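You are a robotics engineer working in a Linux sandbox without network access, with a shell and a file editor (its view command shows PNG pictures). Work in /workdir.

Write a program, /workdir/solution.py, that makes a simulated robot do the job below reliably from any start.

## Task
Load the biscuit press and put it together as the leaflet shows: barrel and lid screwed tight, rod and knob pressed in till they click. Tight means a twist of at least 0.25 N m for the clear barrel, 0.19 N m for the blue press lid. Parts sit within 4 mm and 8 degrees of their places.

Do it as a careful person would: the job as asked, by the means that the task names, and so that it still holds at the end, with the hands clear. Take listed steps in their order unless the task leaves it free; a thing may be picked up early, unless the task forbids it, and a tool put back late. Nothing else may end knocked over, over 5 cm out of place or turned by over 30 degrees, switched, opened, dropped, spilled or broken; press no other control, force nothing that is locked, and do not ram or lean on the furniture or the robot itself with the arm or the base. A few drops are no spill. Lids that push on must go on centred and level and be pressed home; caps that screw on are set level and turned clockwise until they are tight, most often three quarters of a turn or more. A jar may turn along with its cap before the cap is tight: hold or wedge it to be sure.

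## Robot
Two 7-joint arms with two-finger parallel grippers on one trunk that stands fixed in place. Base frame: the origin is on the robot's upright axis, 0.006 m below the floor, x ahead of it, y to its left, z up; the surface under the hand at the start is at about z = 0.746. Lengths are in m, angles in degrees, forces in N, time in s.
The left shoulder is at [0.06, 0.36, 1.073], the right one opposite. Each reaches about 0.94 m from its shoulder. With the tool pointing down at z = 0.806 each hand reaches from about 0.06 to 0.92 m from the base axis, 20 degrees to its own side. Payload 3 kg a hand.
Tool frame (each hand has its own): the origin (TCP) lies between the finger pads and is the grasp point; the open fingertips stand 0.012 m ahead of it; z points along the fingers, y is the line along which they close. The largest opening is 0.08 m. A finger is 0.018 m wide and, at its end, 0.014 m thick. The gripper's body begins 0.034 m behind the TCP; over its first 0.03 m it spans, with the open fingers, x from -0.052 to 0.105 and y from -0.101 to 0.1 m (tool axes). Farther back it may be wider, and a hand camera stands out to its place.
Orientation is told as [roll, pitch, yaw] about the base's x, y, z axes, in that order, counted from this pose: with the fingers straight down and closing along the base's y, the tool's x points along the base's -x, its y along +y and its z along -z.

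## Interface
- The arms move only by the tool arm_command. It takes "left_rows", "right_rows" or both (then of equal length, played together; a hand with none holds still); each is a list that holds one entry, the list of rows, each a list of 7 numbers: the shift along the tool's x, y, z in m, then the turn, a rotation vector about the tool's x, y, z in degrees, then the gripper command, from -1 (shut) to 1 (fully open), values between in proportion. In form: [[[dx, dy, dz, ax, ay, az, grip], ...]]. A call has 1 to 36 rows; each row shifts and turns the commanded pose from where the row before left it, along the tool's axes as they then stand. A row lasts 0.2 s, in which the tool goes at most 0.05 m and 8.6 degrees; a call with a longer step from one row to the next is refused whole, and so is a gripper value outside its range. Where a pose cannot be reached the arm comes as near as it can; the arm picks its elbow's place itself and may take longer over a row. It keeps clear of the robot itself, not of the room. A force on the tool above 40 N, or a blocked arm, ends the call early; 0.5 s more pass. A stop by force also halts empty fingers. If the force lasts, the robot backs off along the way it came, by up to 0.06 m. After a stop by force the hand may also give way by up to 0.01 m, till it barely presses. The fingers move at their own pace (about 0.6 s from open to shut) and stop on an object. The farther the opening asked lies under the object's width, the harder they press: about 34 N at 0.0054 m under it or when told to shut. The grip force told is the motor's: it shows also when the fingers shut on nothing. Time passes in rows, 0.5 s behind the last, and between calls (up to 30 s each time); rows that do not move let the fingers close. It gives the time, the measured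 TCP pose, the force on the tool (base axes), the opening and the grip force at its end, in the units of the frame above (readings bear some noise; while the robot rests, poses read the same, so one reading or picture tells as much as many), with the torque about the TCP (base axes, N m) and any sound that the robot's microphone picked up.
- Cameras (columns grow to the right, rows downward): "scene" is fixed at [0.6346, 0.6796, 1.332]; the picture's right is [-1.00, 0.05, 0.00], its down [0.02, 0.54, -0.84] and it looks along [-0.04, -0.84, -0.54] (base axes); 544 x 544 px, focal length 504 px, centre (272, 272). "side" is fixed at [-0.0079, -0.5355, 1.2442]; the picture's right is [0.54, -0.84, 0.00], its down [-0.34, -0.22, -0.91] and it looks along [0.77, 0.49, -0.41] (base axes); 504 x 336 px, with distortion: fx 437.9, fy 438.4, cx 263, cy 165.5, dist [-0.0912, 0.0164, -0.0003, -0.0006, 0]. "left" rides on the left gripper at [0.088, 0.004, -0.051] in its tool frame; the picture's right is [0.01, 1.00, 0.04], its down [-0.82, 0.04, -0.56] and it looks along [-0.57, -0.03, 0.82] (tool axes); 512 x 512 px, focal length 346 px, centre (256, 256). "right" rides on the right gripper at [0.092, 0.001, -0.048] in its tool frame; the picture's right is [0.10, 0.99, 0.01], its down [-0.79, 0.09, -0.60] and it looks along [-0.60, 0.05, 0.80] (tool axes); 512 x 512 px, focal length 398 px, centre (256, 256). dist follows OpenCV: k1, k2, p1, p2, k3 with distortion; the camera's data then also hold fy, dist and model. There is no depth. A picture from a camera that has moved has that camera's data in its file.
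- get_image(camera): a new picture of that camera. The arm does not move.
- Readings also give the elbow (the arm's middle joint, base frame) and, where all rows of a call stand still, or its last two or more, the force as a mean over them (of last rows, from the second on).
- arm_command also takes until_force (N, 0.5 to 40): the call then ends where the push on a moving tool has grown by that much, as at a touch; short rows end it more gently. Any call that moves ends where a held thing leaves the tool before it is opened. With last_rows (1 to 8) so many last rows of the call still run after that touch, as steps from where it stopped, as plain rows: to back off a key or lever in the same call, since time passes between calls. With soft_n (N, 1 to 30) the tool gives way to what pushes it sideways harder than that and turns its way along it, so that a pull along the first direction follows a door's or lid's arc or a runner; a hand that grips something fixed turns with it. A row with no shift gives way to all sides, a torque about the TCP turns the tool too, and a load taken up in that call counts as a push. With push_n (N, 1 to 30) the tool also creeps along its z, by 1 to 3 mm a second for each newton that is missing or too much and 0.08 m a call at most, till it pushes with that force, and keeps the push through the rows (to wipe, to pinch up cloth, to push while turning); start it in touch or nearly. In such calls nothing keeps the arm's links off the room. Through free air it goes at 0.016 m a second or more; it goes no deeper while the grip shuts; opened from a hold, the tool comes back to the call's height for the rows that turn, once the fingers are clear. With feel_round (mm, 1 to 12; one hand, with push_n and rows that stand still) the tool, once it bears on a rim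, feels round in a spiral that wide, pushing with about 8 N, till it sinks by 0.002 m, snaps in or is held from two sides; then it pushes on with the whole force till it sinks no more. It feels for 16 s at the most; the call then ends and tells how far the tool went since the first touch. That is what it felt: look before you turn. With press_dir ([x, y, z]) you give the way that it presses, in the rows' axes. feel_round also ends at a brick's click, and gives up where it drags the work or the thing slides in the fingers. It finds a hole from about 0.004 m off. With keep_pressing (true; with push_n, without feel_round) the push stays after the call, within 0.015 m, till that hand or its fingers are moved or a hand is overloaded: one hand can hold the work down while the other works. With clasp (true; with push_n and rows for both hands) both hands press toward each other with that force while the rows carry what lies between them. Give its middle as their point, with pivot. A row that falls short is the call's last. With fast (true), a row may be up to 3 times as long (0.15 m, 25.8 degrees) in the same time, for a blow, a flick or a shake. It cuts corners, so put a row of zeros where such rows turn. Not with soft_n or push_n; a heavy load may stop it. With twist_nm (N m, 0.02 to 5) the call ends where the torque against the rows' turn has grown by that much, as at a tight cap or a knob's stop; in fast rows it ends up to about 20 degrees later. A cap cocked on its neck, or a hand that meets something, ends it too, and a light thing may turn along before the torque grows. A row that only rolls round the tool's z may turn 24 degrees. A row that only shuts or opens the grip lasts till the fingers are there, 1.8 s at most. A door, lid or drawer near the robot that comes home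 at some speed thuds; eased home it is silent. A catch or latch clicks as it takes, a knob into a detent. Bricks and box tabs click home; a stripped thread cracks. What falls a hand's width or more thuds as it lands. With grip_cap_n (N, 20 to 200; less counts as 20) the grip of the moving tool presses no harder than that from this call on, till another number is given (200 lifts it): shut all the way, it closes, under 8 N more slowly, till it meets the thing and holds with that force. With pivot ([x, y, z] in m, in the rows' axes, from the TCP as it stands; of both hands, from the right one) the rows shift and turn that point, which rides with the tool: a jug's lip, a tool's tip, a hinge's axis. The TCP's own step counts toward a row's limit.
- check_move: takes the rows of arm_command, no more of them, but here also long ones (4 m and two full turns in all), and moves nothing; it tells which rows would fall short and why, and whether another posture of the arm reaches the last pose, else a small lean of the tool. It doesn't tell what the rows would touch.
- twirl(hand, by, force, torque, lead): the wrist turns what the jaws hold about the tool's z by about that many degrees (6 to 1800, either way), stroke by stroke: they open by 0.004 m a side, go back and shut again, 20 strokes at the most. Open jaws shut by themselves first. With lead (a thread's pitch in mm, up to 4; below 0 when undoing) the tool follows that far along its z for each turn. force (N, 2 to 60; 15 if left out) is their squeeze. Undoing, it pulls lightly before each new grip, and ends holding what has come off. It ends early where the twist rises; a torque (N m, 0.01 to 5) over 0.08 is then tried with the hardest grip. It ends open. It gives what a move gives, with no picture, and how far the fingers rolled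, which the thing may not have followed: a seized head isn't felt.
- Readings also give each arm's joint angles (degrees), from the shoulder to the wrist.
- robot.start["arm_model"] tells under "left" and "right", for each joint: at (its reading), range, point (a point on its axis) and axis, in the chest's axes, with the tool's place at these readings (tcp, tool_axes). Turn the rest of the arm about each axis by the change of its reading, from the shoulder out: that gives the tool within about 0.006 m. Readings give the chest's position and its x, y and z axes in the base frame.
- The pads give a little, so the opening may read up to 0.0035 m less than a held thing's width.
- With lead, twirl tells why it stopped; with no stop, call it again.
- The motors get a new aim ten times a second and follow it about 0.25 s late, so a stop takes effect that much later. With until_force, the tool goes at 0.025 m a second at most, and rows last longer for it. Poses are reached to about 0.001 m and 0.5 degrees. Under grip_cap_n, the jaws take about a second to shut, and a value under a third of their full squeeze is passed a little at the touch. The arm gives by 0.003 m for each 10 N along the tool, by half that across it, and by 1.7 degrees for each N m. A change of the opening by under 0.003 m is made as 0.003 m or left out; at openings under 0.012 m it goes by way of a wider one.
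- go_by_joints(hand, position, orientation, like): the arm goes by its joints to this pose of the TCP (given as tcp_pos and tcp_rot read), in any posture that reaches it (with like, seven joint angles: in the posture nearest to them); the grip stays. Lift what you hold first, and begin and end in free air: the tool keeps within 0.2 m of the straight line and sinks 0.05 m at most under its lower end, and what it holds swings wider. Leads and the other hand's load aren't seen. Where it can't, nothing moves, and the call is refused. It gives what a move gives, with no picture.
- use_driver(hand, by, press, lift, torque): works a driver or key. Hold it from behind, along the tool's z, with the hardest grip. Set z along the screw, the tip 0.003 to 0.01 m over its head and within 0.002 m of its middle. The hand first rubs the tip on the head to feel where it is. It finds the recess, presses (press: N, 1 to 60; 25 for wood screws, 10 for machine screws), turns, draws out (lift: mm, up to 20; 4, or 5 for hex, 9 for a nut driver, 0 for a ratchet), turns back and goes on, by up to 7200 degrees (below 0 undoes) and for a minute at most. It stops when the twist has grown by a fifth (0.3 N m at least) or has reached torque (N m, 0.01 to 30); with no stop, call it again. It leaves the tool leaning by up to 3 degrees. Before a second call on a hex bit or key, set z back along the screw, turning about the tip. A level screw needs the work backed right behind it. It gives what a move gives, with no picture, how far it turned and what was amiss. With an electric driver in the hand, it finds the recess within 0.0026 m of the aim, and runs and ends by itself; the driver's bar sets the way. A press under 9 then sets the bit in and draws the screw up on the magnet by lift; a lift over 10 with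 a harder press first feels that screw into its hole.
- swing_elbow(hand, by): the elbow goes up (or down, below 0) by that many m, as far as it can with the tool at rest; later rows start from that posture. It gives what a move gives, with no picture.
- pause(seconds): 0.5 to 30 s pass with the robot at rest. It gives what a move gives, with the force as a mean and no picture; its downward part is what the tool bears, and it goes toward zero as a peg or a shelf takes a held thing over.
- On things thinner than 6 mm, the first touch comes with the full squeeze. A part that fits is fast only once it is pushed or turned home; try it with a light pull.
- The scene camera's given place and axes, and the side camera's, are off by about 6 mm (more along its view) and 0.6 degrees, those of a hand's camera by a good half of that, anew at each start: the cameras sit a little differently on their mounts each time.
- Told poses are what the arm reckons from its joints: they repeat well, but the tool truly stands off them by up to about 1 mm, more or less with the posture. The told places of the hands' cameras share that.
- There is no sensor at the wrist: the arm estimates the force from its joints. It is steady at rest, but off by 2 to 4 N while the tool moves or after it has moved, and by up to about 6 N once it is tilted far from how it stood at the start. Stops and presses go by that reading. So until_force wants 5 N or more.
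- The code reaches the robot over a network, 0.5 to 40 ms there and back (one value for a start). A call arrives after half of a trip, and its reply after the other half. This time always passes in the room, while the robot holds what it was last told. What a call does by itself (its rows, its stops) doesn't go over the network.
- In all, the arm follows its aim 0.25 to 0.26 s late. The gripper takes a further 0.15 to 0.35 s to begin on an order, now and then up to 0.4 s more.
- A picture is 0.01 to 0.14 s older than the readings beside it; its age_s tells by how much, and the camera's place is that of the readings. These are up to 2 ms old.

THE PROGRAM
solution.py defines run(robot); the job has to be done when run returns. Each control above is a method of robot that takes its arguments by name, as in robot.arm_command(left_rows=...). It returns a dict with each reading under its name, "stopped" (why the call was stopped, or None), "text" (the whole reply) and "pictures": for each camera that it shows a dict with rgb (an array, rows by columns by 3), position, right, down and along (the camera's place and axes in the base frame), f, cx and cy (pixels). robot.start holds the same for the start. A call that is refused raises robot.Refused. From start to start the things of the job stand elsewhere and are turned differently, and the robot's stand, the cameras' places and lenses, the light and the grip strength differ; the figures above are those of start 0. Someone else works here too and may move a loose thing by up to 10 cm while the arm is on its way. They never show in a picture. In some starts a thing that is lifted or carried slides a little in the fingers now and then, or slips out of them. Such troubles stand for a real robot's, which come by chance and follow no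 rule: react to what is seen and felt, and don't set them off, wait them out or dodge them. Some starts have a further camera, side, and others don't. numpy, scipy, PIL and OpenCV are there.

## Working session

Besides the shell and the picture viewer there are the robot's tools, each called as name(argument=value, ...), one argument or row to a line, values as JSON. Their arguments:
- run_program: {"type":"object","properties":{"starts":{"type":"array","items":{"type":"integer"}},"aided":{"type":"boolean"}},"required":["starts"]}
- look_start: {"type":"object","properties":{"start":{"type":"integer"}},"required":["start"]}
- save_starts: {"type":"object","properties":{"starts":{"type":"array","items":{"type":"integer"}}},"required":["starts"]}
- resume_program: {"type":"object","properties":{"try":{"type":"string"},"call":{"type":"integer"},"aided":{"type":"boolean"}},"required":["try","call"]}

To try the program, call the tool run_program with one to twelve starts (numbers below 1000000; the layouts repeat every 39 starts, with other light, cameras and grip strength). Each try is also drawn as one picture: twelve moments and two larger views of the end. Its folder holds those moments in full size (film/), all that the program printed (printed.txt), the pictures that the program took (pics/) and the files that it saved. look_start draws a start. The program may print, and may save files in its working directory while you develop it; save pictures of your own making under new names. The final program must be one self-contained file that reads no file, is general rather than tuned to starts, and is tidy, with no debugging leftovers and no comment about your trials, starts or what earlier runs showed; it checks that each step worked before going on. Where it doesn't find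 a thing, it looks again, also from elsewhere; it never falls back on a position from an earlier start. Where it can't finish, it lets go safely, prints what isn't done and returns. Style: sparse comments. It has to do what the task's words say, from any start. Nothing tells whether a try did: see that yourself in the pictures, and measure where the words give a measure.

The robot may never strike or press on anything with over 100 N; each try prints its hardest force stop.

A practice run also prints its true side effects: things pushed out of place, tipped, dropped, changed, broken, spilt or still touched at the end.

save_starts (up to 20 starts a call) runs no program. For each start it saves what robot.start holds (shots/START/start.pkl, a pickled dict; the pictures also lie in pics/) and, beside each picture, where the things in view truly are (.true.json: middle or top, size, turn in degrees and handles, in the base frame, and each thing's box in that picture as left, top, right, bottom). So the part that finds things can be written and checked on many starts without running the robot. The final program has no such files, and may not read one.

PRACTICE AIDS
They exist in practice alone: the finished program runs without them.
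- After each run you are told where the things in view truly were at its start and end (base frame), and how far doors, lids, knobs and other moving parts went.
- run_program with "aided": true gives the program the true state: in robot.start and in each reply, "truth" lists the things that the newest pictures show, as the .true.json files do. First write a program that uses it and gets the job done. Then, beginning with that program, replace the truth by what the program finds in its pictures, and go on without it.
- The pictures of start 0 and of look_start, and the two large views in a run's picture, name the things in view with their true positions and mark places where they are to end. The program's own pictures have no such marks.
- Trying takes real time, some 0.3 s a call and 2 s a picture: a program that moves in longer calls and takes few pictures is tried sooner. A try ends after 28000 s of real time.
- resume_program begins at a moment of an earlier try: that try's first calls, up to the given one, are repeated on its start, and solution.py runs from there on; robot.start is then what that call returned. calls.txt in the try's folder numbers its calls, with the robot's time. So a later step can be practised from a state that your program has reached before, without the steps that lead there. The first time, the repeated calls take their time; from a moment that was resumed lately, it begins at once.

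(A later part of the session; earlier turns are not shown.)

```bash
cd /workdir && wc -l dev/*.py && cat dev/core.py dev/parts.py
```

```text
   25 dev/base0.py
   46 dev/base1.py
  240 dev/core.py
   98 dev/dbg.py
   24 dev/dbg_old.py
  139 dev/find.py
   18 dev/main.py
  142 dev/parts.py
  138 dev/plan.py
  201 dev/scene.py
  636 dev/task.py
  134 dev/view.py
 1841 total
"""Loads and assembles the biscuit press with two arms, guided by the hand cameras."""
import collections
import contextlib
import functools
import itertools

import cv2
import numpy as np
from scipy import ndimage
from scipy.spatial import cKDTree
from scipy.spatial.transform import Rotation

X, Y, Z = np.eye(3)
OPEN = 0.08
TABLE = 0.746


class Trouble(Exception):
    """A step did not work out."""


class Cramped(Trouble):
    """The hand has no room or no reach for a move."""


# Poses are 4 x 4 matrices in the base frame; angles are in degrees.

def unit(v):
    return v / np.maximum(np.linalg.norm(v, axis=-1, keepdims=True), 1e-12)


def shift(v):
    pose = np.eye(4)
    pose[:3, 3] = v
    return pose


def turn(vector, about=(0, 0, 0)):
    pose = np.eye(4)
    pose[:3, :3] = cv2.Rodrigues(np.radians(np.array(vector, float)))[0]
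    pose[:3, 3] = about - pose[:3, :3] @ about
    return pose


def apply(pose, points):
    return points @ pose[:3, :3].T + pose[:3, 3]


def between(a, b):
    """Shift and rotation vector that lead from pose a to pose b, in a's axes."""
    step = np.linalg.solve(a, b)
    return step[:3, 3], Rotation.from_matrix(step[:3, :3]).as_rotvec(degrees=True)


def tool_pose(point, yaw=0, tilt=0):
    """Fingers down and closing level. A positive tilt raises the camera's side."""
    return shift(point) @ turn(Z * yaw) @ turn(Y * (180 + tilt))


def raised(pose, height):
    return shift(Z * height) @ pose


def backed(tool, length):
    return tool @ shift(-Z * length)


def heading(vector):
    return np.degrees(np.arctan2(vector[1], vector[0]))


def subdivide(start, goals, step, swing):
    path = []
    for goal in goals:
        travel = goal[:3, 3] - start[:3, 3]
        spin = between(start, goal)[1]
        count = int(max(np.linalg.norm(travel) / step, np.linalg.norm(spin) / swing) - 1e-6) + 1
        path += [shift(travel * i / count) @ start @ turn(spin * i / count) for i in range(1, count + 1)]
        start = goal
    return path


class Chain:
    """Kinematics of one arm, for many postures at once."""

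    REST = np.array([0, 0, 0, 120, 0, 60, -45.0])

    def __init__(self, model, start):
        chest = shift(start["chest position"])
        chest[:3, :3] = np.transpose(start["chest axes"])
        tool = shift(model["tcp"])
        tool[:3, :3] = np.transpose(model["tool_axes"])
        self.tool = chest @ tool
        self.points = apply(chest, np.array(model["point"]))
        self.axes = unit(np.array(model["axis"]) @ chest[:3, :3].T)
        self.at = np.array(model["at"])
        self.low, self.high = np.transpose(model["range"]) + [[8], [-8]]
        self.low[3], self.low[4], self.high[4] = 42, -125, 125  # elbow not quite stretched, wrist not flipped

    def forward(self, joints):
        pose = np.tile(np.eye(4), (len(joints), 1, 1))
        points, axes = [], []
        for point, axis, angle in zip(self.points, self.axes, np.radians(joints - self.at).T):
            points.append(pose[:, :3, :3] @ point + pose[:, :3, 3])
            axes.append(pose[:, :3, :3] @ axis)
            link = np.tile(np.eye(4), (len(joints), 1, 1))
            link[:, :3, :3] = Rotation.from_rotvec(angle[:, None] * axis).as_matrix()
            link[:, :3, 3] = point - link[:, :3, :3] @ point
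            pose = pose @ link
        return pose @ self.tool, np.stack(points, 1), np.stack(axes, 1)

    def solve(self, goals, rounds=36):
        """Joint angles for each goal, and by how much they miss it."""
        goals = np.reshape(goals, (-1, 4, 4))
        joints = np.tile(self.REST, (len(goals), 1))
        for i in range(rounds):
            tool, points, axes = self.forward(joints)
            spin = Rotation.from_matrix(goals[:, :3, :3] @ tool[:, :3, :3].transpose(0, 2, 1)).as_rotvec()
            error = np.hstack([goals[:, :3, 3] - tool[:, :3, 3], 0.2 * spin])
            rates = np.concatenate([np.cross(axes, tool[:, None, :3, 3] - points), 0.2 * axes], 2)
            jacobian = rates.transpose(0, 2, 1)
            relax = np.radians(self.REST - joints)[..., None] * (0.15 if i < rounds - 6 else 0)
            relax[:, 6] = 0
            step = relax + rates @ np.linalg.solve(jacobian @ rates + 2e-4 * np.eye(6),
                                                   error[..., None] - jacobian @ relax)
            step = np.degrees(step[..., 0])
            joints += step / np.maximum(1, np.abs(step).max(1, keepdims=True) / 20)
            joints[:, :6] = np.clip(joints[:, :6], self.low[:6], self.high[:6])
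        joints[:, 6] = (joints[:, 6] - self.REST[6] + 180) % 360 - 180 + self.REST[6]
        overwound = np.abs(joints[:, 6] - joints[:, 6].clip(self.low[6], self.high[6]))
        return joints, np.linalg.norm(error, axis=1) + 0.0012 * overwound


class Arm:
    def __init__(self, rig, side):
        self.rig, self.side = rig, side
        self.sign = 1 if side == "left" else -1
        self.chain = Chain(rig.reply["arm_model"][side], rig.reply)
        self.aim = self.pose
        self.opening = OPEN
        self.load = {}  # held parts, with their poses in the tool frame
        picture = rig.reply["pictures"][side]
        self.eye = apply(np.linalg.inv(self.pose), np.array(picture["position"]))
        along = picture["along"] @ self.pose[:3, :3]
        self.pitch = np.degrees(np.arctan2(-along[0], along[2]))
        self.mount_error, self.mount_slack = np.zeros(6), (0.003, 0.35)

    def reading(self, name):
        return np.array(self.rig.reply[f"{self.side}_{name}"])

    @property
    def pose(self):
        roll, pitch, yaw = self.reading("tcp_rot")
        return shift(self.reading("tcp_pos")) @ turn(Z * yaw) @ turn(Y * pitch) @ turn(X * roll) @ turn(Y * 180)

    @property
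    def width(self):
        return float(self.reading("gripper_width"))

    @property
    def other(self):
        return next(arm for arm in self.rig.arms if arm is not self)

    @property
    def gripping(self):
        return self.width > 0.002 and self.reading("finger_force") > 0.5

    def follow(self, path, **options):
        """Plays one row per pose; returns False if the arm stopped early."""
        grip = float(min(1, 2 * self.opening / OPEN - 1))
        alarms = 0
        while path:
            piece, path = path[:36], path[36:]
            rows = [[*np.concatenate(between(a, b)).tolist(), grip] for a, b in zip([self.aim, *piece], piece)]
            self.aim = piece[-1]
            if self.rig.command(**{f"{self.side}_rows": [rows]}, **options):
                continue
            if not self.load or "left the tool" not in str(self.rig.reply["stopped"]):
                return False
            alarms += 1  # a light grip on a soft part gives false ones
            if not self.gripping or alarms > 12:
                raise Trouble(f"the {list(self.load)[-1].name} slipped out of the fingers")
            left = [np.linalg.norm(np.hstack(between(self.aim, pose)) * np.repeat([300, 1], 3)) for pose in piece]
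            path = subdivide(self.aim, piece[np.argmin(left):], 0.045, 8.5) + path
        return True

    def move(self, *goals, step=0.045, swing=8.4, **options):
        return self.follow(subdivide(self.aim, goals, step, swing), **options)

    def nudge(self, vector, **options):
        return self.move(shift(vector) @ self.aim, **options)

    def trim(self, goal, **options):
        """Moves by what the readings show to be left, which takes out the arm's lag."""
        self.aim = self.pose
        return self.move(goal, **options)

    def lower(self, goal):
        """Goes gently down to the goal; returns False if the tool comes to bear on something first."""
        while not self.trim(goal, step=0.002, until_force=5) and self.pose[2, 3] > goal[2, 3] + 0.0015:
            level = self.pose[2, 3]
            self.nudge(-Z * 0.003, step=0.001)  # the force reading alone gives false alarms
            if level - self.pose[2, 3] < 0.0013:
                self.nudge(Z * 0.003)
                return False
        return True

    def feel_in(self):
        """Presses down and circles until the held part sinks onto the one below."""
        self.follow([self.aim] * 10, push_n=8, feel_round=5, press_dir=(-self.pose[2, :3]).tolist())
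        self.aim = self.pose

    def jaws(self, opening):
        self.opening = min(opening, OPEN)
        return self.follow([self.aim])

    def view(self):
        self.follow([self.aim])  # a picture is older than its pose, so the arm has to be at rest
        picture = self.rig.robot.get_image(camera=self.side)["pictures"][self.side]
        return View(picture, self.pose, self.width, self.mount_error)


class Rig:
    def __init__(self, robot):
        self.robot, self.reply = robot, robot.start
        self.clicks = 0
        self.arms = [Arm(self, "left"), Arm(self, "right")]

    def command(self, **arguments):
        self.reply = self.robot.arm_command(**arguments)
        self.clicks += any(word in str(self.reply.get("heard")) for word in ("snap", "click"))
        cut = self.reply["stopped"] or any("out of reach" in key for key in self.reply)
        for arm in self.arms:
            for part, grip in arm.load.items():
                part.pose = arm.pose @ grip
            if cut:
                arm.aim = arm.pose
        return not cut


# Colour classes: ranges of log(red / green), log(blue / green) and log(brightness / the picture's median).
GREY = (-0.2, 0.2), (-0.25, 0.2), (-0.9, 1.5)
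CLEAR = (-0.15, 0.18), (-0.22, 0.15), (-0.6, 0.7)
WHITE = (-0.16, 0.18), (-0.28, 0.15), (-0.15, 1.5)
BLACK = (-0.2, 0.2), (-0.22, 0.2), (-2.5, -0.05)
GOLD = (-0.08, 0.55), (-2.2, -0.25), (-1.4, 1.5)
TAN = (0, 0.45), (-1.3, -0.25), (-0.7, 1.2)
RED = (0.45, 2.2), (-1.2, 0.35), (-1.8, 0.8)
BLUE = (-1.2, -0.08), (0.15, 1), (-1.4, 1)
MIRROR = (-0.2, 0.45), (-0.7, 0.2), (-1, 1.5)

# Nominal shapes in mm, as tubes (inner radius, outer radius, bottom, top); one common scale is measured.
SHAPES = {
    "foot": dict(tubes=[(24.3, 28.65, 12.5, 25), (20, 28.65, 0, 12.5)], colour=GREY),
    "disc": dict(tubes=[(0, 23.45, 0, 2.8)], colour=GOLD, stand=31),
    "barrel": dict(tubes=[(21, 23, 0, 100), (0, 23.8, 0.5, 9), (0, 23.8, 91, 99.5)], colour=CLEAR),
    "dough": dict(tubes=[(0, 19.3, 0, 79.5)], colour=TAN),
    "piston": dict(tubes=[(0, 20.1, 0, 10), (6.3, 10.4, 10, 28)], colour=WHITE),
    "rod": dict(tubes=[(0, 5.9, 0, 65.5), (0, 3.75, 65.5, 92)], colour=MIRROR, stand=4),
    "lid": dict(tubes=[(6.5, 27.8, 0, 25.8)], colour=BLUE),
    "collar": dict(tubes=[(6.5, 11.65, 0, 17.8)], colour=RED),
    "handle": dict(tubes=[(4.5, 10.7, 0, 15.8)], colour=BLACK, bar=(41.7, 8, 7)),
    "knob": dict(tubes=[(0, 11.65, 0, 18.7)], colour=BLUE),
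}


class Part:
    """A part of the press. Its pose is that of its middle, with z along its axis."""

    scale = 1.0

    def __init__(self, name, tubes, colour, stand=0, bar=None):
        self.name, self.colour, self.stand, self.bar = name, colour, stand, bar
        self.tubes = np.array(tubes, float)
        self.tubes[:, 2:] -= self.tubes[:, 3].max() / 2
        self.reversible = name in ("disc", "barrel", "dough", "collar", "handle")
        self.pose = None

    @property
    def centre(self):
        return self.pose[:3, 3].copy()

    @property
    def length(self):
        return mm(2 * self.tubes[:, 3].max())

    @property
    def radius(self):
        return mm(self.tubes[:, 1].max())

    @property
    def lying(self):
        return abs(self.pose[2, 2]) < 0.7

    @property
    def directed(self):
        """Whether it matters how the part is turned on the table."""
        return self.lying or bool(self.bar)

    def faces(self):
        """For each face that the part can rest on, the usual one first, the ways it may be turned."""
        yaws = [turn(Z * yaw) for yaw in range(0, 180 if self.reversible else 360, 10)]
        upright, lying = yaws if self.bar else yaws[:1], [yaw @ turn(X * 90) for yaw in yaws]
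        faces = [lying, upright] if self.name == "barrel" else [upright, lying]
        return faces + [[turn(X * 180)]] * (not self.reversible)

    def holds(self, local, margin):
        """Which points (nominal mm, in the part's frame) lie in the part grown by the margin."""
        spread, height = np.hypot(local[..., 0], local[..., 1]), local[..., 2]
        inside = (np.abs(local) < np.add(self.bar, margin)).all(-1) if self.bar else False
        for inner, outer, bottom, top in self.tubes + np.array([-1, 1, -1, 1]) * margin:
            inside = inside | (spread > inner) & (spread < outer) & (height > bottom) & (height < top)
        return inside

    def gaps(self, points, pose):
        """How far the points lie outside the part's bounds."""
        x, y, z = np.abs(apply(np.linalg.inv(pose), points)).T
        spread = np.hypot((x - mm(self.bar[0] - 7)).clip(0) if self.bar else x, y)
        return np.hypot((spread - self.radius).clip(0), (z - self.length / 2).clip(0))

    def hides(self, points, eye, pose, margin=-0.25):
        local, eye = (apply(np.linalg.inv(pose), p) / mm(1) for p in (points, eye))
        steps = np.linspace(0.8, 10, 40)[:, None, None] ** 2
        return self.holds(local + unit(eye - local) * steps, margin).any(0)

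    def outline(self, pose, eye, spacing):
        """Points and directions of the edges that show from the eye."""
        toward = apply(np.linalg.inv(pose), eye) / mm(1)
        points, tangents = [], []

        def line(a, b):
            count = max(2, int(np.linalg.norm(b - a) / spacing))
            points.append(np.linspace(a, b, 2 * count + 1)[1::2])
            tangents.append(np.tile(unit(b - a), (count, 1)))

        for inner, outer, bottom, top in self.tubes:
            for radius in filter(None, (inner, outer)):
                spokes = circle(np.linspace(0, 360, max(12, int(6.3 * radius / spacing)), endpoint=False))
                points += [radius * spokes + Z * bottom, radius * spokes + Z * top]
                tangents += [np.cross(Z, spokes)] * 2
            spread = np.hypot(*toward[:2])
            for radius in (outer, inner * (self.colour is CLEAR)):
                if 0 < radius < spread:
                    for side in circle(heading(toward) + np.degrees(np.arccos(radius / spread)) * np.array([-1, 1])):
                        line(radius * side + Z * bottom, radius * side + Z * top)
        if self.bar:
            box = corners(np.negative(self.bar), self.bar)
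            for a, b in itertools.combinations(box, 2):
                if (a != b).sum() == 1:
                    line(a, b)
        points, tangents = apply(pose, mm(np.concatenate(points))), np.concatenate(tangents) @ pose[:3, :3].T
        shown = np.linalg.norm(np.cross(tangents, unit(eye - points)), axis=1) > 0.3
        if self.colour is not CLEAR:
            shown &= ~self.hides(points, eye, pose)
        return points[shown], tangents[shown]

    def surface(self, pose=None):
        """Points spread over the outside."""
        points = [corners(np.negative(self.bar), self.bar) * [share, 1, 1] for share in np.linspace(0.3, 1, 5) if self.bar]
        for _, outer, bottom, top in self.tubes:
            rim = outer * circle(np.linspace(0, 360, int(outer) + 4, endpoint=False))
            points += [rim + Z * height for height in np.linspace(bottom, top, int((top - bottom) / 9) + 2)]
        return apply(self.pose if pose is None else pose, mm(np.concatenate(points)))

    def patch(self, pose):
        """Points that show the part's colour."""
        inner, outer, bottom, top = self.tubes[0]
        if self.bar or abs(pose[2, 2]) < 0.7:
            return apply(pose, mm(np.linspace(-0.7, 0.7, 12)[:, None] * (X * self.bar[0] if self.bar else Z * -bottom)))
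        height = (top + bottom) / 2 + np.sign(pose[2, 2]) * max(0, (top - bottom) / 2 - 3)
        return apply(pose, mm(circle(np.arange(0, 360, 30)) * max(0.7 * outer, (inner + outer) / 2) + Z * height))


def mm(nominal):
    return nominal * Part.scale / 1000


def circle(angles):
    angles = np.radians(angles)
    return np.stack([np.cos(angles), np.sin(angles), 0 * angles], -1)
```

```bash
cd /workdir && cat dev/task.py
```

```text
# In nominal mm: the width at which a part is gripped; how far below its top the pads' middle goes when it stands and
# when it lies; the part that it enters or goes over; the part that bears it, and how far its bottom ends above that
# one's; and how much higher it stands before it is screwed or pressed home.
Fitting = collections.namedtuple("Fitting", "width depth depth_lying mate base seat proud")
FITTINGS = {
    "foot": Fitting(57.5, 10, 9, None, None, 0, 0),
    "disc": Fitting(46.5, 2, 1.5, "foot", "foot", 12, 0),
    "barrel": Fitting(47, 13, 18, "foot", "foot", 15, 6),
    "dough": Fitting(38.5, 14, 32, "barrel", "foot", 15, 0),
    "piston": Fitting(20, 1.5, 3, "barrel", "foot", 95, 0),
    "rod": Fitting(8, 15, 42, "piston", "piston", 12, 1.3),
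    "lid": Fitting(56.5, 8, 9, "rod", "foot", 105, 6.5),
    "collar": Fitting(23, 0.5, 5, "rod", "foot", 131, 0),
    "handle": Fitting(22, 4, 5, "rod", "rod", 66, 0),
    "knob": Fitting(23, 4, 5, "rod", "rod", 83, 1),
}
TILTS = 0, 10, -10, 20, -20, 30, -28, 40
SIDEWAYS = 90, 80, 100, 70, 110, 60, 120
YAWS = range(-180, 180, 15)
BEARINGS = np.array([35, 72, 110])
BARREL_HOLD = (100, 90, 110, 120), (88, 83)
LID_YAWS, LID_TILT = (68, 80, 56, 92), 43
HOPS = [hop for count in (5, 9, 21, 45) for hop in sorted(square(4, 0.0008), key=np.linalg.norm)[:count]]
PITCH = 0.003
TIGHT = 0.55


def top_of(part):
    if part.pose[2, 2] > 0.9:
        return apply(part.pose, Z * part.length / 2)
    return part.centre + Z * (part.surface()[:, 2].max() - part.centre[2])


def pads_at(point, yaw, tilt):
    return backed(tool_pose(point, yaw, tilt), 0.0035)


class Job:
    def __init__(self, robot):
        Part.scale = 1.0
        self.rig = Rig(robot)
        self.arms = self.rig.arms
        self.scene = Scene()
        self.plan = Planner(self.scene)
        self.parts, self.press = self.scene.parts, self.scene.press

    # Looking

    def survey(self, aside=0.0):
        stations = []
        for arm in self.arms:
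            self.plan.park(arm.other)
            for x, y, lean in ((0.45, 0.36, 52), (0.6, 0.38, 22), (0.6, 0.13, 22), (0.45, 0.1, 52), (0.38, 0.13, 12), (0.38, 0.38, 12)):
                tool = self.plan.station(arm, x + aside, y + aside, lean)
                views = []
                with contextlib.suppress(Cramped):
                    for step in (-X, 0 * X, Y * arm.sign):
                        self.plan.travel(arm, shift(step * 0.045) @ tool, OPEN)
                        views.append(arm.view())
                    stations.append((views[1], views[0], views[2]))
        self.plan.park(arm)
        self.scene.read(stations)

    def view(self, arm):
        view = arm.view()
        for low, high in finger_boxes(arm.other.width):
            box = apply(arm.other.pose, corners(low - 0.001, high + 0.001))
            if ((box - view.position) @ view.axes[2]).min() > 0.02:
                view.blank(box)
        return view

    def circle_round(self, arm, part, tool, near=0.05):
        """Two pictures down the tool's axis, rolled against each other, so that the camera's errors cancel."""
        aimed = shift(top_of(part) - tool[:3, 3]) @ tool
        options = [(400 * extra + 0.5 * (90 - abs(roll)), arm,
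                    [backed(aimed, near + extra) @ turn(Z * angle) for angle in np.linspace(roll, 0, 7)])
                   for extra in (0, 0.025, 0.055, 0.1, 0.16) for roll in (90, -90, 60, -60, 35, -35)]
        poses = self.plan.go(options, OPEN)[1]
        first = self.view(arm)
        if not arm.move(poses[-1], swing=15):
            raise Trouble(f"the {arm.side} arm stopped on its way")
        return [first, self.view(arm)]

    def locate(self, arm, part, tool):
        views = self.circle_round(arm, part, tool)
        result = fit([part], views, [0.01, 0.01, 0.0007, 0, 0, 5 * part.directed, 0.01], arm.mount_slack, roam=0.012)
        if result.score < 0.3 or result.worst < 0.2:
            self.scene.mistakes[part].append(part.centre)
            raise Trouble(f"the {part.name} is not where it was seen")
        part.pose = result.motion @ part.pose

    def fit_press(self, views, freedom, **options):
        marks = [part for part in self.press if part.name not in ("disc", "barrel", "dough")]
        result = fit(marks or self.press, views, freedom, cover=self.press, **options)
        if result.score < 0.2:
            raise Trouble("the press is not where it was")
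        return result.motion

    def locate_press(self, arm, views):
        motion = self.fit_press(views, [0.01, 0.01, 0, 0, 0, 0, 0], slack=arm.mount_slack, roam=0.012)
        for part in self.press:
            part.pose = motion @ part.pose

    def astray(self, view, reach):
        """How far off its reckoned place, sideways and upward, the view shows the press."""
        axes = turn(Z * heading(self.press[0].centre - view.position))[:3, :3]
        return self.fit_press([view], [0, reach, reach, 0, 0, 0, 0], axes=axes, roam=reach)[:3, 3]

    def side_view(self, view):
        """Shifts the view into line with the press, which takes out the error of the camera's place."""
        view.displace(-self.astray(view, 0.003))
        return view

    def side_views(self, watcher, point, bearings):
        views = []
        for bearing in bearings:
            self.plan.watch(watcher, point, bearing)
            views.append(self.view(watcher))
        self.locate_press(watcher, views)
        return [self.side_view(view) for view in views]

    def sight(self, arm, mate, views):
        """Measures how the held part really stands to its mate; it may have slid or turned in the fingers."""
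        (part, grip), = arm.load.items()
        mate.pose = self.refined(mate, views)[0]
        poses = [arm.pose @ turn(Y * pitch) @ grip for pitch in sorted(range(-24, 25, 4), key=abs)]
        part.pose = settle(part, views, poses, 0.005, np.arange(-0.026, 0.005, 0.001))
        result = fit([part], views, [0.002, 0.002, 0.002, 0.5, 2, 0.5, 0], axes=arm.pose[:3, :3], roam=0)
        if result.score < 0.2:
            raise Trouble(f"the {part.name} is not to be seen in the fingers")
        arm.load = {part: np.linalg.solve(arm.pose, result.motion @ part.pose)}

    def refined(self, part, views):
        """The pose of a part of the press within its play, and how well it matches there."""
        lean = 1.5 * (part.name == "rod")
        part.pose = settle(part, views, [part.pose], 0.0035, np.arange(-0.003, 0.0031, 0.0006), self.press)
        result = fit([part], views, [0.001, 0.001, 0.001, lean, lean, 10 * part.directed, 0], cover=self.press, roam=0)
        return result.motion @ part.pose, result.score

    def calibrate(self, arm):
        """Fits the camera's mount and the parts' scale to pictures of the foot from all round."""
        foot = self.parts["foot"]
        self.plan.park(arm.other)
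        views = (self.circle_round(arm, foot, tool_pose(foot.centre, 0), 0.15)
                 + self.circle_round(arm, foot, tool_pose(foot.centre, 30 * arm.sign))
                 + self.circle_round(arm, foot, tool_pose(foot.centre, -170 * arm.sign)))
        result = fit([foot], views, [0.01, 0.01, 0, 0, 0, 0, 0.01], arm.mount_slack, roam=0.012)
        if result.worst < 0.35:
            raise Trouble("the foot is not where it was put")
        foot.pose = result.motion @ foot.pose
        Part.scale *= 1 + result.growth / 2
        arm.mount_error += result.mount
        arm.mount_slack = (0.0005, 0.05)

    def touch_table(self, spot):
        start = spot + Z * (self.scene.table + 0.03)
        options = [(0, arm, [tool_pose(start, yaw), tool_pose(start - Z * 0.018, yaw)]) for arm in self.arms for yaw in YAWS]
        arm, (tool, _) = self.plan.go(options, 0)
        missed = arm.lower(raised(tool, -0.035))
        level = arm.pose[2, 3] - 0.012
        arm.trim(tool)
        if missed:
            raise Trouble("the table is not where it was seen")
        self.scene.set_table(level)

    # Taking and putting

    def grasps(self, part, tilts, skews):
        """Costs and tool poses for taking the part as it rests. Fingers that come askew turn the part as they shut."""
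        fitting = FITTINGS[part.name]
        if part.lying:
            ends = [part.pose[:3, 2], -part.pose[:3, 2]][:1 + part.reversible]
            for end, tilt, roll, skew in itertools.product(ends, (45, 0, -15, -25, -30, -36), (0, 8, -8, 15, -15, 22, -22), skews):
                point = part.centre + end * (part.length / 2 - mm(fitting.depth_lying))
                tool = turn(end * roll, point) @ pads_at(point, heading(end) + skew + 180 * (tilt <= 0), tilt)
                yield 1.5 * abs(roll) + 2 * abs(skew) - 0.5 * abs(tilt), tool
        else:
            along = heading(part.pose[:3, 0])
            yaws = [(skew, along + skew + half) for skew in (*skews, 11, -11) for half in (0, 180)]
            for (skew, yaw), tilt in itertools.product(yaws if part.bar else [(0, yaw) for yaw in YAWS], tilts):
                yield abs(tilt - tilts[0]) + 2 * abs(skew), pads_at(top_of(part) - Z * mm(fitting.depth), yaw, tilt)

    def choose_grasp(self, part, tilts, skews, arms, decide):
        floor = self.scene.table + mm(25.5 * bool(part.stand)) + 0.0015
        for margin in (0.016 + 0.0005 * max(skews), 0.007):
            opening = min(OPEN, mm(FITTINGS[part.name].width) + margin)
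            options = []
            for cost, tool in self.grasps(part, tilts, skews):
                tips = lowest(finger_boxes(opening), tool)
                poses = [raised(tool, top_of(part)[2] + 0.012 - tips), raised(tool, max(0, floor - tips))]
                options += [(cost + 2000 * max(0, floor - tips), arm, poses) for arm in arms]
            with contextlib.suppress(Cramped):
                return decide(options, opening, [part])
        raise Cramped(f"there is no room to take the {part.name}")

    def pick(self, part, tilts, skews=(0,)):
        arm, (_, tool) = self.choose_grasp(part, tilts, skews, self.arms, self.plan.rank)[0]
        self.locate(arm, part, tool)
        arm, (above, tool) = self.choose_grasp(part, tilts, skews, [arm], self.plan.go)
        opening = arm.opening
        self.reach(arm, tool, above)
        if top_of(part)[2] < self.scene.table + 0.005:
            arm.lower(raised(tool, -0.006))
            arm.nudge(Z * 0.0015)
        if not self.grip(arm, part):
            arm.jaws(opening)
            arm.move(above)
            raise Trouble(f"the fingers missed the {part.name}")
        if part.reversible and (tool[:3, 3] - part.centre) @ part.pose[:3, 2] < 0:
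            part.pose = part.pose @ turn(X * 180)
        # The pads centre the part and line it up.
        grip = np.linalg.solve(arm.pose, part.pose)
        axis = grip[:3, 2]
        grip = turn(np.degrees(np.cross(axis, unit(axis * [1, 0, 1])))) @ grip
        arm.load = {part: shift(-Y * grip[1, 3]) @ grip}
        if not arm.nudge(Z * 0.03, step=0.01):
            raise Trouble(f"the {part.name} did not come up")
        return arm

    def reach(self, arm, goal, retreat):
        """Moves the open fingers round something, and backs out if they meet it."""
        for _ in range(2):
            if arm.trim(goal, step=0.005, until_force=7):
                return
        arm.move(retreat)
        raise Trouble("something is in the fingers' way")

    def grip(self, arm, part, width=None):
        width = mm(width or FITTINGS[part.name].width)
        if part.name != "dough":
            arm.jaws(0)
            return abs(arm.width - width) < 0.0045
        # The dough dents, so the fingers are driven to a width rather than shut.
        arm.jaws(width + 0.003)
        for squeeze in (0.0035, 0.0067, 0.01):
            arm.jaws(width - squeeze)
            for _ in range(2):
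                arm.follow([arm.aim] * 5)
            if arm.reading("finger_force") > 1.5:
                return True
        return False

    def release(self, arm, rise=0.03):
        arm.load = {}
        arm.jaws(arm.width + 0.014)
        arm.nudge(Z * rise, step=0.015)

    def work_spots(self, part, wish):
        """Free spots, first those at which either hand has room to hold the barrel from the side."""
        spots = list(itertools.islice(self.scene.free_spots(wish, [part]), 25))
        for spot in spots:
            with contextlib.suppress(Cramped):
                for arm in self.arms:
                    self.plan.rank(self.holds(arm, spot + Z * (self.scene.table + mm(90) - 0.02), *BARREL_HOLD), OPEN, [part], True)
                yield spot
        yield from spots

    def set_down(self, arm, spots=()):
        """Puts the held part on a free spot: upright, or on its side if it is held by its lower end."""
        (part, grip), = arm.load.items()
        part.stand = 0
        rest = np.linalg.inv(grip)
        if rest[2, 2] > 0.2:
            rest = turn(unit(np.cross(Z, rest[:3, 2])) * 90) @ rest
        options = []
        for rank, spot in zip(range(5), itertools.chain(spots, self.scene.free_spots((0.5, 0.25 * arm.sign), [part]))):
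            for yaw in YAWS:
                tool = self.scene.resting(part, shift(spot) @ turn(Z * yaw) @ rest @ grip) @ np.linalg.inv(grip)
                tool = raised(tool, max(0, self.scene.table + 0.005 - lowest(body_boxes(arm), tool)))
                options.append((10 * rank, arm, [raised(tool, 0.03), tool]))
        tool = self.plan.go(options, arm.width + 0.014)[1][1]
        arm.lower(raised(tool, -0.002))
        part.pose = self.scene.resting(part, shift(part.centre - (tool @ grip)[:3, 3]) @ tool @ grip)
        self.release(arm, 0.04)

    def take(self, part, lying_too=False):
        """Picks a part up the way its fitting needs, by way of a free spot if it lies wrong or is hard to get at."""
        cleared = [part, *self.press]
        for _ in range(7):
            self.withdraw()
            if part.pose is None:
                raise Trouble(f"the {part.name} is not to be seen")
            inverted = part.pose[2, 2] < -0.7 and not part.reversible
            if not inverted and (lying_too or not part.lying):
                with contextlib.suppress(Cramped):
                    return self.pick(part, {"barrel": (0,), "lid": (LID_TILT,)}.get(part.name, TILTS))
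            neighbours = [other for other in self.scene.placed() if other not in cleared and not other.stand
                          and np.linalg.norm(other.centre - part.centre) < 0.14]
            neighbours.sort(key=lambda other: np.linalg.norm(other.centre - part.centre))
            for one, tilts, skews in [(part, (47, 42) if inverted else TILTS, (0,)),
                                      *[(one, (*TILTS, 47), (0, 20, -20, 35, -35)) for one in (part, *neighbours)]]:
                with contextlib.suppress(Cramped):
                    arm = self.pick(one, tilts, skews)
                    break
            else:
                break
            cleared.append(one)
            self.set_down(arm)
        raise Trouble(f"the {part.name} cannot be taken")
< truncated lines 300-328 >
...e_views(arm.other, top_of(mate)))
        if part.name != "rod":
            self.plan.park(arm.other)
        return yaw

    def add(self, name):
        part, mate = self.parts[name], self.parts[FITTINGS[name].mate]
        arm = self.take(part, lying_too=name == "rod")
        self.rig.clicks = 0
        entry = self.entry(arm, mate, self.present(arm, mate))
        for height in (0.008, 0.004):
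            arm.trim(raised(entry, height), step=0.008)
        self.sink(arm, entry)
        self.release(arm, 0.01)
        part.pose = shift([*mate.centre[:2], self.seat(part, True)]) @ turn(Z * heading(part.pose[:3, 0]))
        part.stand = 0
        self.press.append(part)
        arm.nudge(Z * (self.summit() + 0.05 - arm.pose[2, 3]), step=0.015)
        arm.jaws(OPEN)
        self.check(part, [self.view(arm)] if name == "disc" else self.side_views(arm.other, part.centre))

    def sink(self, arm, entry):
        """Lowers the held part from the entry pose as far as the fingers can go, feeling for the way in."""
        part, = arm.load
        threaded = part.name in ("barrel", "lid")
        depth = self.summit() + part.length / 2 - (self.seat(part) + 0.002 if threaded else self.seat(part, True))
        if part.name in ("disc", "dough", "piston"):
            depth = min(depth, lowest(finger_boxes(0), entry) - self.summit() - (0.004 if part.name == "dough" else 0.001))
        elif part.name == "collar":
            depth = entry[2, 3] + 0.028 - self.summit()
        slack = mm(10) - 0.0045 if threaded else 0.004
        goal, hops, ledge = raised(entry, -depth), iter(HOPS), np.inf
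        while (hop := next(hops, None)) is not None:
            aim = shift(hop) @ goal
            arm.trim(raised(aim, max(0, arm.pose[2, 3] - goal[2, 3] - 0.0015)))
            if part.name == "rod" and not self.enters_hub(arm, raised(aim, depth - 0.005)):
                arm.nudge(Z * 0.009)
                continue
            arrived = arm.lower(aim)
            short = arm.pose[2, 3] - goal[2, 3]
            if short < ledge - 0.004:
                goal, hops, ledge = aim, iter(HOPS[1:]), short
            if arrived or short < slack or threaded and short < min(ledge - 0.0013, slack + 0.002):
                return
            ledge = max(ledge, short)
            arm.nudge(Z * 0.005)
        arm.trim(raised(entry, 0.03), step=0.01)
        raise Trouble(f"the {part.name} does not go in")

    def enters_hub(self, arm, goal):
        """The piston yields on the soft dough, so only the camera tells whether the rod pushes it down."""
        piston = self.parts["piston"]
        arm.lower(goal)
        view = self.side_view(self.view(arm.other))
        return fit([piston], [view], [0.001, 0.001, 0.005, 0, 0, 0, 0], cover=arm.load).motion[2, 3] > -0.002

    def check(self, part, views):
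        nominal = part.pose
        pose, score = self.refined(part, views)
        part.pose = nominal if part.name in ("disc", "barrel", "dough") else pose

    def look_over_press(self, arm):
        top = max(self.press, key=lambda part: top_of(part)[2])
        self.locate_press(arm, self.circle_round(arm, top, tool_pose(top.centre, -30 * arm.sign)))

    # Work for two hands

    def roles(self):
        """The arm that works on the press, and the one that holds it."""
        self.withdraw()
        arm = max(self.arms, key=lambda one: one.sign * self.press[0].centre[1])
        return arm, arm.other

    def holds(self, holder, point, yaws=SIDEWAYS, tilts=(88,)):
        options = []
        for yaw, tilt in itertools.product(yaws, tilts):
            tool = pads_at(point, yaw * holder.sign, tilt)
            options.append((0.7 * abs(yaw - yaws[0]) + 3 * abs(tilt - tilts[0]), holder, [backed(tool, 0.09), backed(tool, 0.04), tool]))
        return options

    @contextlib.contextmanager
    def steadied(self, holder, part, height, width, yaws=SIDEWAYS, tilts=(88,), back=0):
        """Holds the press from the side at that height."""
        opening = min(OPEN, mm(width) + 0.04)
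        poses = self.plan.go(self.holds(holder, [*part.centre[:2], height], yaws, tilts), opening, self.press, alone=True)[1]
        astray = self.astray(self.view(holder), 0.012)
        if abs(astray[2]) > 0.006:
            raise Trouble("the press is not at the height it should be")
        start, near, tool = shift(astray * [1, 1, 0]) @ poses
        holder.move(near, step=0.02)
        self.reach(holder, backed(tool, back), start)
        try:
            for _ in range(3):
                if self.grip(holder, part, width):
                    break
                holder.jaws(opening)
                holder.nudge(Z * 0.0015)
            else:
                raise Trouble(f"the {part.name} could not be held")
            yield
        finally:
            holder.aim = holder.pose
            holder.jaws(opening)
            holder.move(backed(holder.aim, 0.09), step=0.02)

    @contextlib.contextmanager
    def enclosed(self, arm, part, yaws, tilt, span):
        """Has the open fingers round a part of the press, midway in a stroke."""
        opening = 2 * part.radius + 0.02
        options = []
        for yaw in yaws:
            tool = pads_at(top_of(part) - Z * mm(FITTINGS[part.name].depth), yaw * arm.sign, tilt)
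            above = raised(tool, max(0.035, self.summit() - tool[2, 3] - 0.015))
            options.append((abs(yaw - yaws[0]), arm, [above, *[turn(Z * span * share, part.centre) @ tool for share in (0, 0.5, -0.5)]]))
        above, middle = self.plan.go(options, opening, self.press)[1][:2]
        self.reach(arm, middle, above)
        try:
            yield middle
        finally:
            arm.load, arm.aim = {}, arm.pose
            arm.jaws(opening)
            arm.nudge(Z * (above[2, 3] - middle[2, 3]), step=0.02)

    def screw(self, arm, part, middle, span, turned=0, holder=None):
        """Turns the part clockwise, stroke by stroke: until it is tight against the holder, or without one until it is nearly home."""
        def at(angle, depth=0):
            return turn(Z * angle, part.centre) @ raised(middle, -depth - sunk)

        def twist():
            return abs(holder.reading("torque")[2] - slack)

        sunk = strains = 0
        for _ in range(18):
            arm.jaws(2 * part.radius + 0.02)
            angle = (middle[:3, :3] @ between(middle, arm.pose)[1])[2]
            arm.aim = arm.pose
            arm.move(*[at(a) for a in np.linspace(angle, span / 2, int(abs(span / 2 - angle) / 8) + 2)[1:]])
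            slack = holder and holder.reading("torque")[2]
            if not self.grip(arm, part):
                raise Trouble(f"the fingers missed the {part.name}")
            arm.move(at(span / 2, 0.003))
            level, angle, bound = arm.pose[2, 3], span / 2, False
            while angle > 8 - span / 2 and not bound:
                pace = 8 if turned < 500 else 3
                if arm.move(*[at(a, 0.003 + PITCH * (span / 2 - a) / 360) for a in np.arange(angle - pace, -span / 2 - 1, -pace)], twist_nm=0.4):
                    break
                bound = not holder
                for step in range(12 * bool(holder)):
                    arm.move(turn(Z * -1.5, part.centre) @ arm.aim)
                    if twist() > max(TIGHT - 0.04 * strains, 0.4):  # a weak grip slips before it reaches the full twist
                        return sunk + level - arm.pose[2, 3]
                    if step > 3 and twist() < 0.2:
                        break
                    strains += step > 3 and twist() > 0.33
                angle = (middle[:3, :3] @ between(middle, arm.pose)[1])[2]
            sunk += level - arm.pose[2, 3]
            turned += span
            arm.nudge(Z * (arm.pose[2, 3] - arm.aim[2, 3]))
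            if not holder and (bound or turned >= 720 and sunk > 0.004):
                return sunk
        raise Trouble(f"the {part.name} does not get tight")

    def tighten_barrel(self):
        foot, barrel = self.parts["foot"], self.parts["barrel"]
        arm, holder = self.roles()
        self.look_over_press(arm)
        # The foot is too low to be held on the table, so the press is lifted for the last turn.
        options = [(500 * lift + cost, *option) for lift in (0.055, 0.08, 0.11, 0.15, 0.2)
                   for cost, *option in self.holds(holder, foot.centre + Z * lift)]
        lift = self.plan.rank(options, OPEN, self.press, alone=True)[0][1][-1][2, 3] - foot.centre[2] + 0.005
        with self.enclosed(arm, barrel, (-90, -75, -105), 0, 120) as middle:
            self.screw(arm, barrel, middle, 120)
            barrel.pose[2, 3], middle[2, 3] = self.seat(barrel), arm.pose[2, 3]
            arm.load = {part: np.linalg.solve(arm.pose, part.pose) for part in self.press}
            try:
                arm.move(raised(arm.pose, 0.01), raised(middle, lift), step=0.02)
                arm.load = {}
                with self.steadied(holder, foot, foot.centre[2], 57):
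                    self.screw(arm, barrel, arm.pose, 80, 720, holder)
            finally:
                arm.load = {}
                if arm.gripping:
                    landing = raised(arm.pose, middle[2, 3] - arm.pose[2, 3])
                    arm.trim(raised(landing, 0.03), step=0.02)
                    arm.lower(raised(landing, -0.01))
                for part in self.press:
                    part.pose = shift([*part.centre[:2], self.seat(part)])

    def holding_barrel(self, holder):
        barrel = self.parts["barrel"]
        return self.steadied(holder, barrel, top_of(barrel)[2] - mm(10) - 0.02, 46, *BARREL_HOLD)

    def tighten_lid(self):
        lid = self.parts["lid"]
        arm, holder = self.roles()
        self.look_over_press(arm)
        with self.enclosed(arm, lid, LID_YAWS, LID_TILT, 80) as middle, self.holding_barrel(holder):
            self.screw(arm, lid, middle, 80, 0, holder)
        lid.pose[2, 3] = self.seat(lid)

    def try_lid(self):
        """The barrel's ends look alike, but only one takes the lid's thread: over the other the lid slides right home."""
        barrel, lid = self.parts["barrel"], self.parts["lid"]
        self.set_down(self.take(barrel, lying_too=True), self.work_spots(barrel, (0.34, 0)))
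        press, self.press[:] = self.press[:], [barrel]
        try:
            self.look_over_press(self.roles()[0])
            arm = self.take(lid)
            home = lid.centre * [1, 1, 0]
            self.present(arm, barrel)
            entries = [self.entry(arm, barrel, yaw * arm.sign) for yaw in LID_YAWS]
            options = [(10 * rank, arm, [raised(entry, 0.03), entry]) for rank, entry in enumerate(entries)]
            entry = self.plan.go(options, arm.width, [barrel])[1][1]
            with self.holding_barrel(arm.other):
                arm.trim(shift([0.006, 0, 0.008]) @ entry, step=0.01)
                arm.lower(shift([0.006, 0, -0.008]) @ entry)
                rim = arm.pose[2, 3]
                arm.nudge(Z * 0.005)
                arm.trim(raised(entry, arm.pose[2, 3] - entry[2, 3]))
                arm.lower(raised(entry, -0.015))
                if arm.pose[2, 3] > rim - mm(10) + 0.002:
                    arm.feel_in()
                sunk = rim - arm.pose[2, 3]
                arm.nudge(Z * 0.04, step=0.005)
        finally:
            self.press[:] = press
        if sunk > mm(10) - 0.002:
            barrel.pose = barrel.pose @ turn(X * 180)
        barrel.reversible = sunk < 0.001
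        self.set_down(arm, [home])
        if barrel.reversible:
            raise Trouble("the lid did not go onto the barrel")

    def click(self, name, held, height, width, **hold):
        """Presses a part home with shut fingertips, while the other hand takes the load off the dough."""
        part = self.parts[name]
        arm, holder = self.roles()
        with self.steadied(holder, self.parts[held], self.scene.table + height, width, **hold):
            # Turned askew to the holder, the hand passes beside the holder's camera.
            tools = [tool_pose(top_of(part) + Z * 0.022, heading(-holder.pose[:3, 2]) + askew) for askew in (42, -42)]
            above = self.plan.go([(0, arm, [raised(tool, 0.03), tool]) for tool in tools], 0, self.press, alone=True)[1][1]
            arm.trim(above, step=0.015)
            arm.trim(raised(above, -0.02), step=0.002, until_force=6)
            for _ in range(14):
                arm.nudge(-Z * 0.002, step=0.001)
                if self.rig.clicks or abs(arm.reading("force")[2]) > 33:
                    break
            arm.move(raised(above, 0.04), step=0.015)
        if not self.rig.clicks:
            raise Trouble(f"the {name} did not click")
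        part.pose[2, 3] = self.seat(part)

    # The job

    def stand_foot(self):
        foot = self.parts["foot"]
        self.touch_table(next(self.scene.free_spots((0.5, 0))))
        arm = self.take(foot)
        self.set_down(arm, self.work_spots(foot, (0.5, 0)))
        for each in (arm, arm.other):
            self.calibrate(each)
        self.press.append(foot)

    def add_barrel(self):
        if self.parts["barrel"].reversible:
            self.try_lid()
        self.add("barrel")

    def free_hands(self):
        for arm in self.arms:
            if arm.load and arm.gripping:
                with contextlib.suppress(Trouble):
                    self.plan.park(arm.other)
                with contextlib.suppress(Trouble):
                    self.set_down(arm)
            if not arm.gripping:
                for part in arm.load:
                    part.pose = self.scene.resting(part, part.pose)
                arm.load = {}
        with contextlib.suppress(Trouble):
            self.withdraw()

    def withdraw(self):
        upper, lower = sorted(self.arms, key=lambda one: -one.pose[2, 3])
        with contextlib.suppress(Cramped):
            self.plan.park(upper)
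        self.plan.park(lower)
        self.plan.park(upper)

    def steps(self):
        return [
            ("look over the table", self.survey),
            ("stand the foot", self.stand_foot),
            ("lay in the star disc", lambda: self.add("disc")),
            ("set in the barrel", self.add_barrel),
            ("screw the barrel tight", self.tighten_barrel),
            ("load the dough", lambda: self.add("dough")),
            ("put in the piston", lambda: self.add("piston")),
            ("set in the rod", lambda: self.add("rod")),
            ("click the rod home", lambda: self.click("rod", "piston", mm(115) + 0.011, 20)),
            ("set on the lid", lambda: self.add("lid")),
            ("screw the lid tight", self.tighten_lid),
            ("slip on the collar", lambda: self.add("collar")),
            ("slip on the handle", lambda: self.add("handle")),
            ("set on the knob", lambda: self.add("knob")),
            ("click the knob home", lambda: self.click("knob", "rod", mm(161.5), 12, tilts=(92,), back=0.002)),
        ]
```

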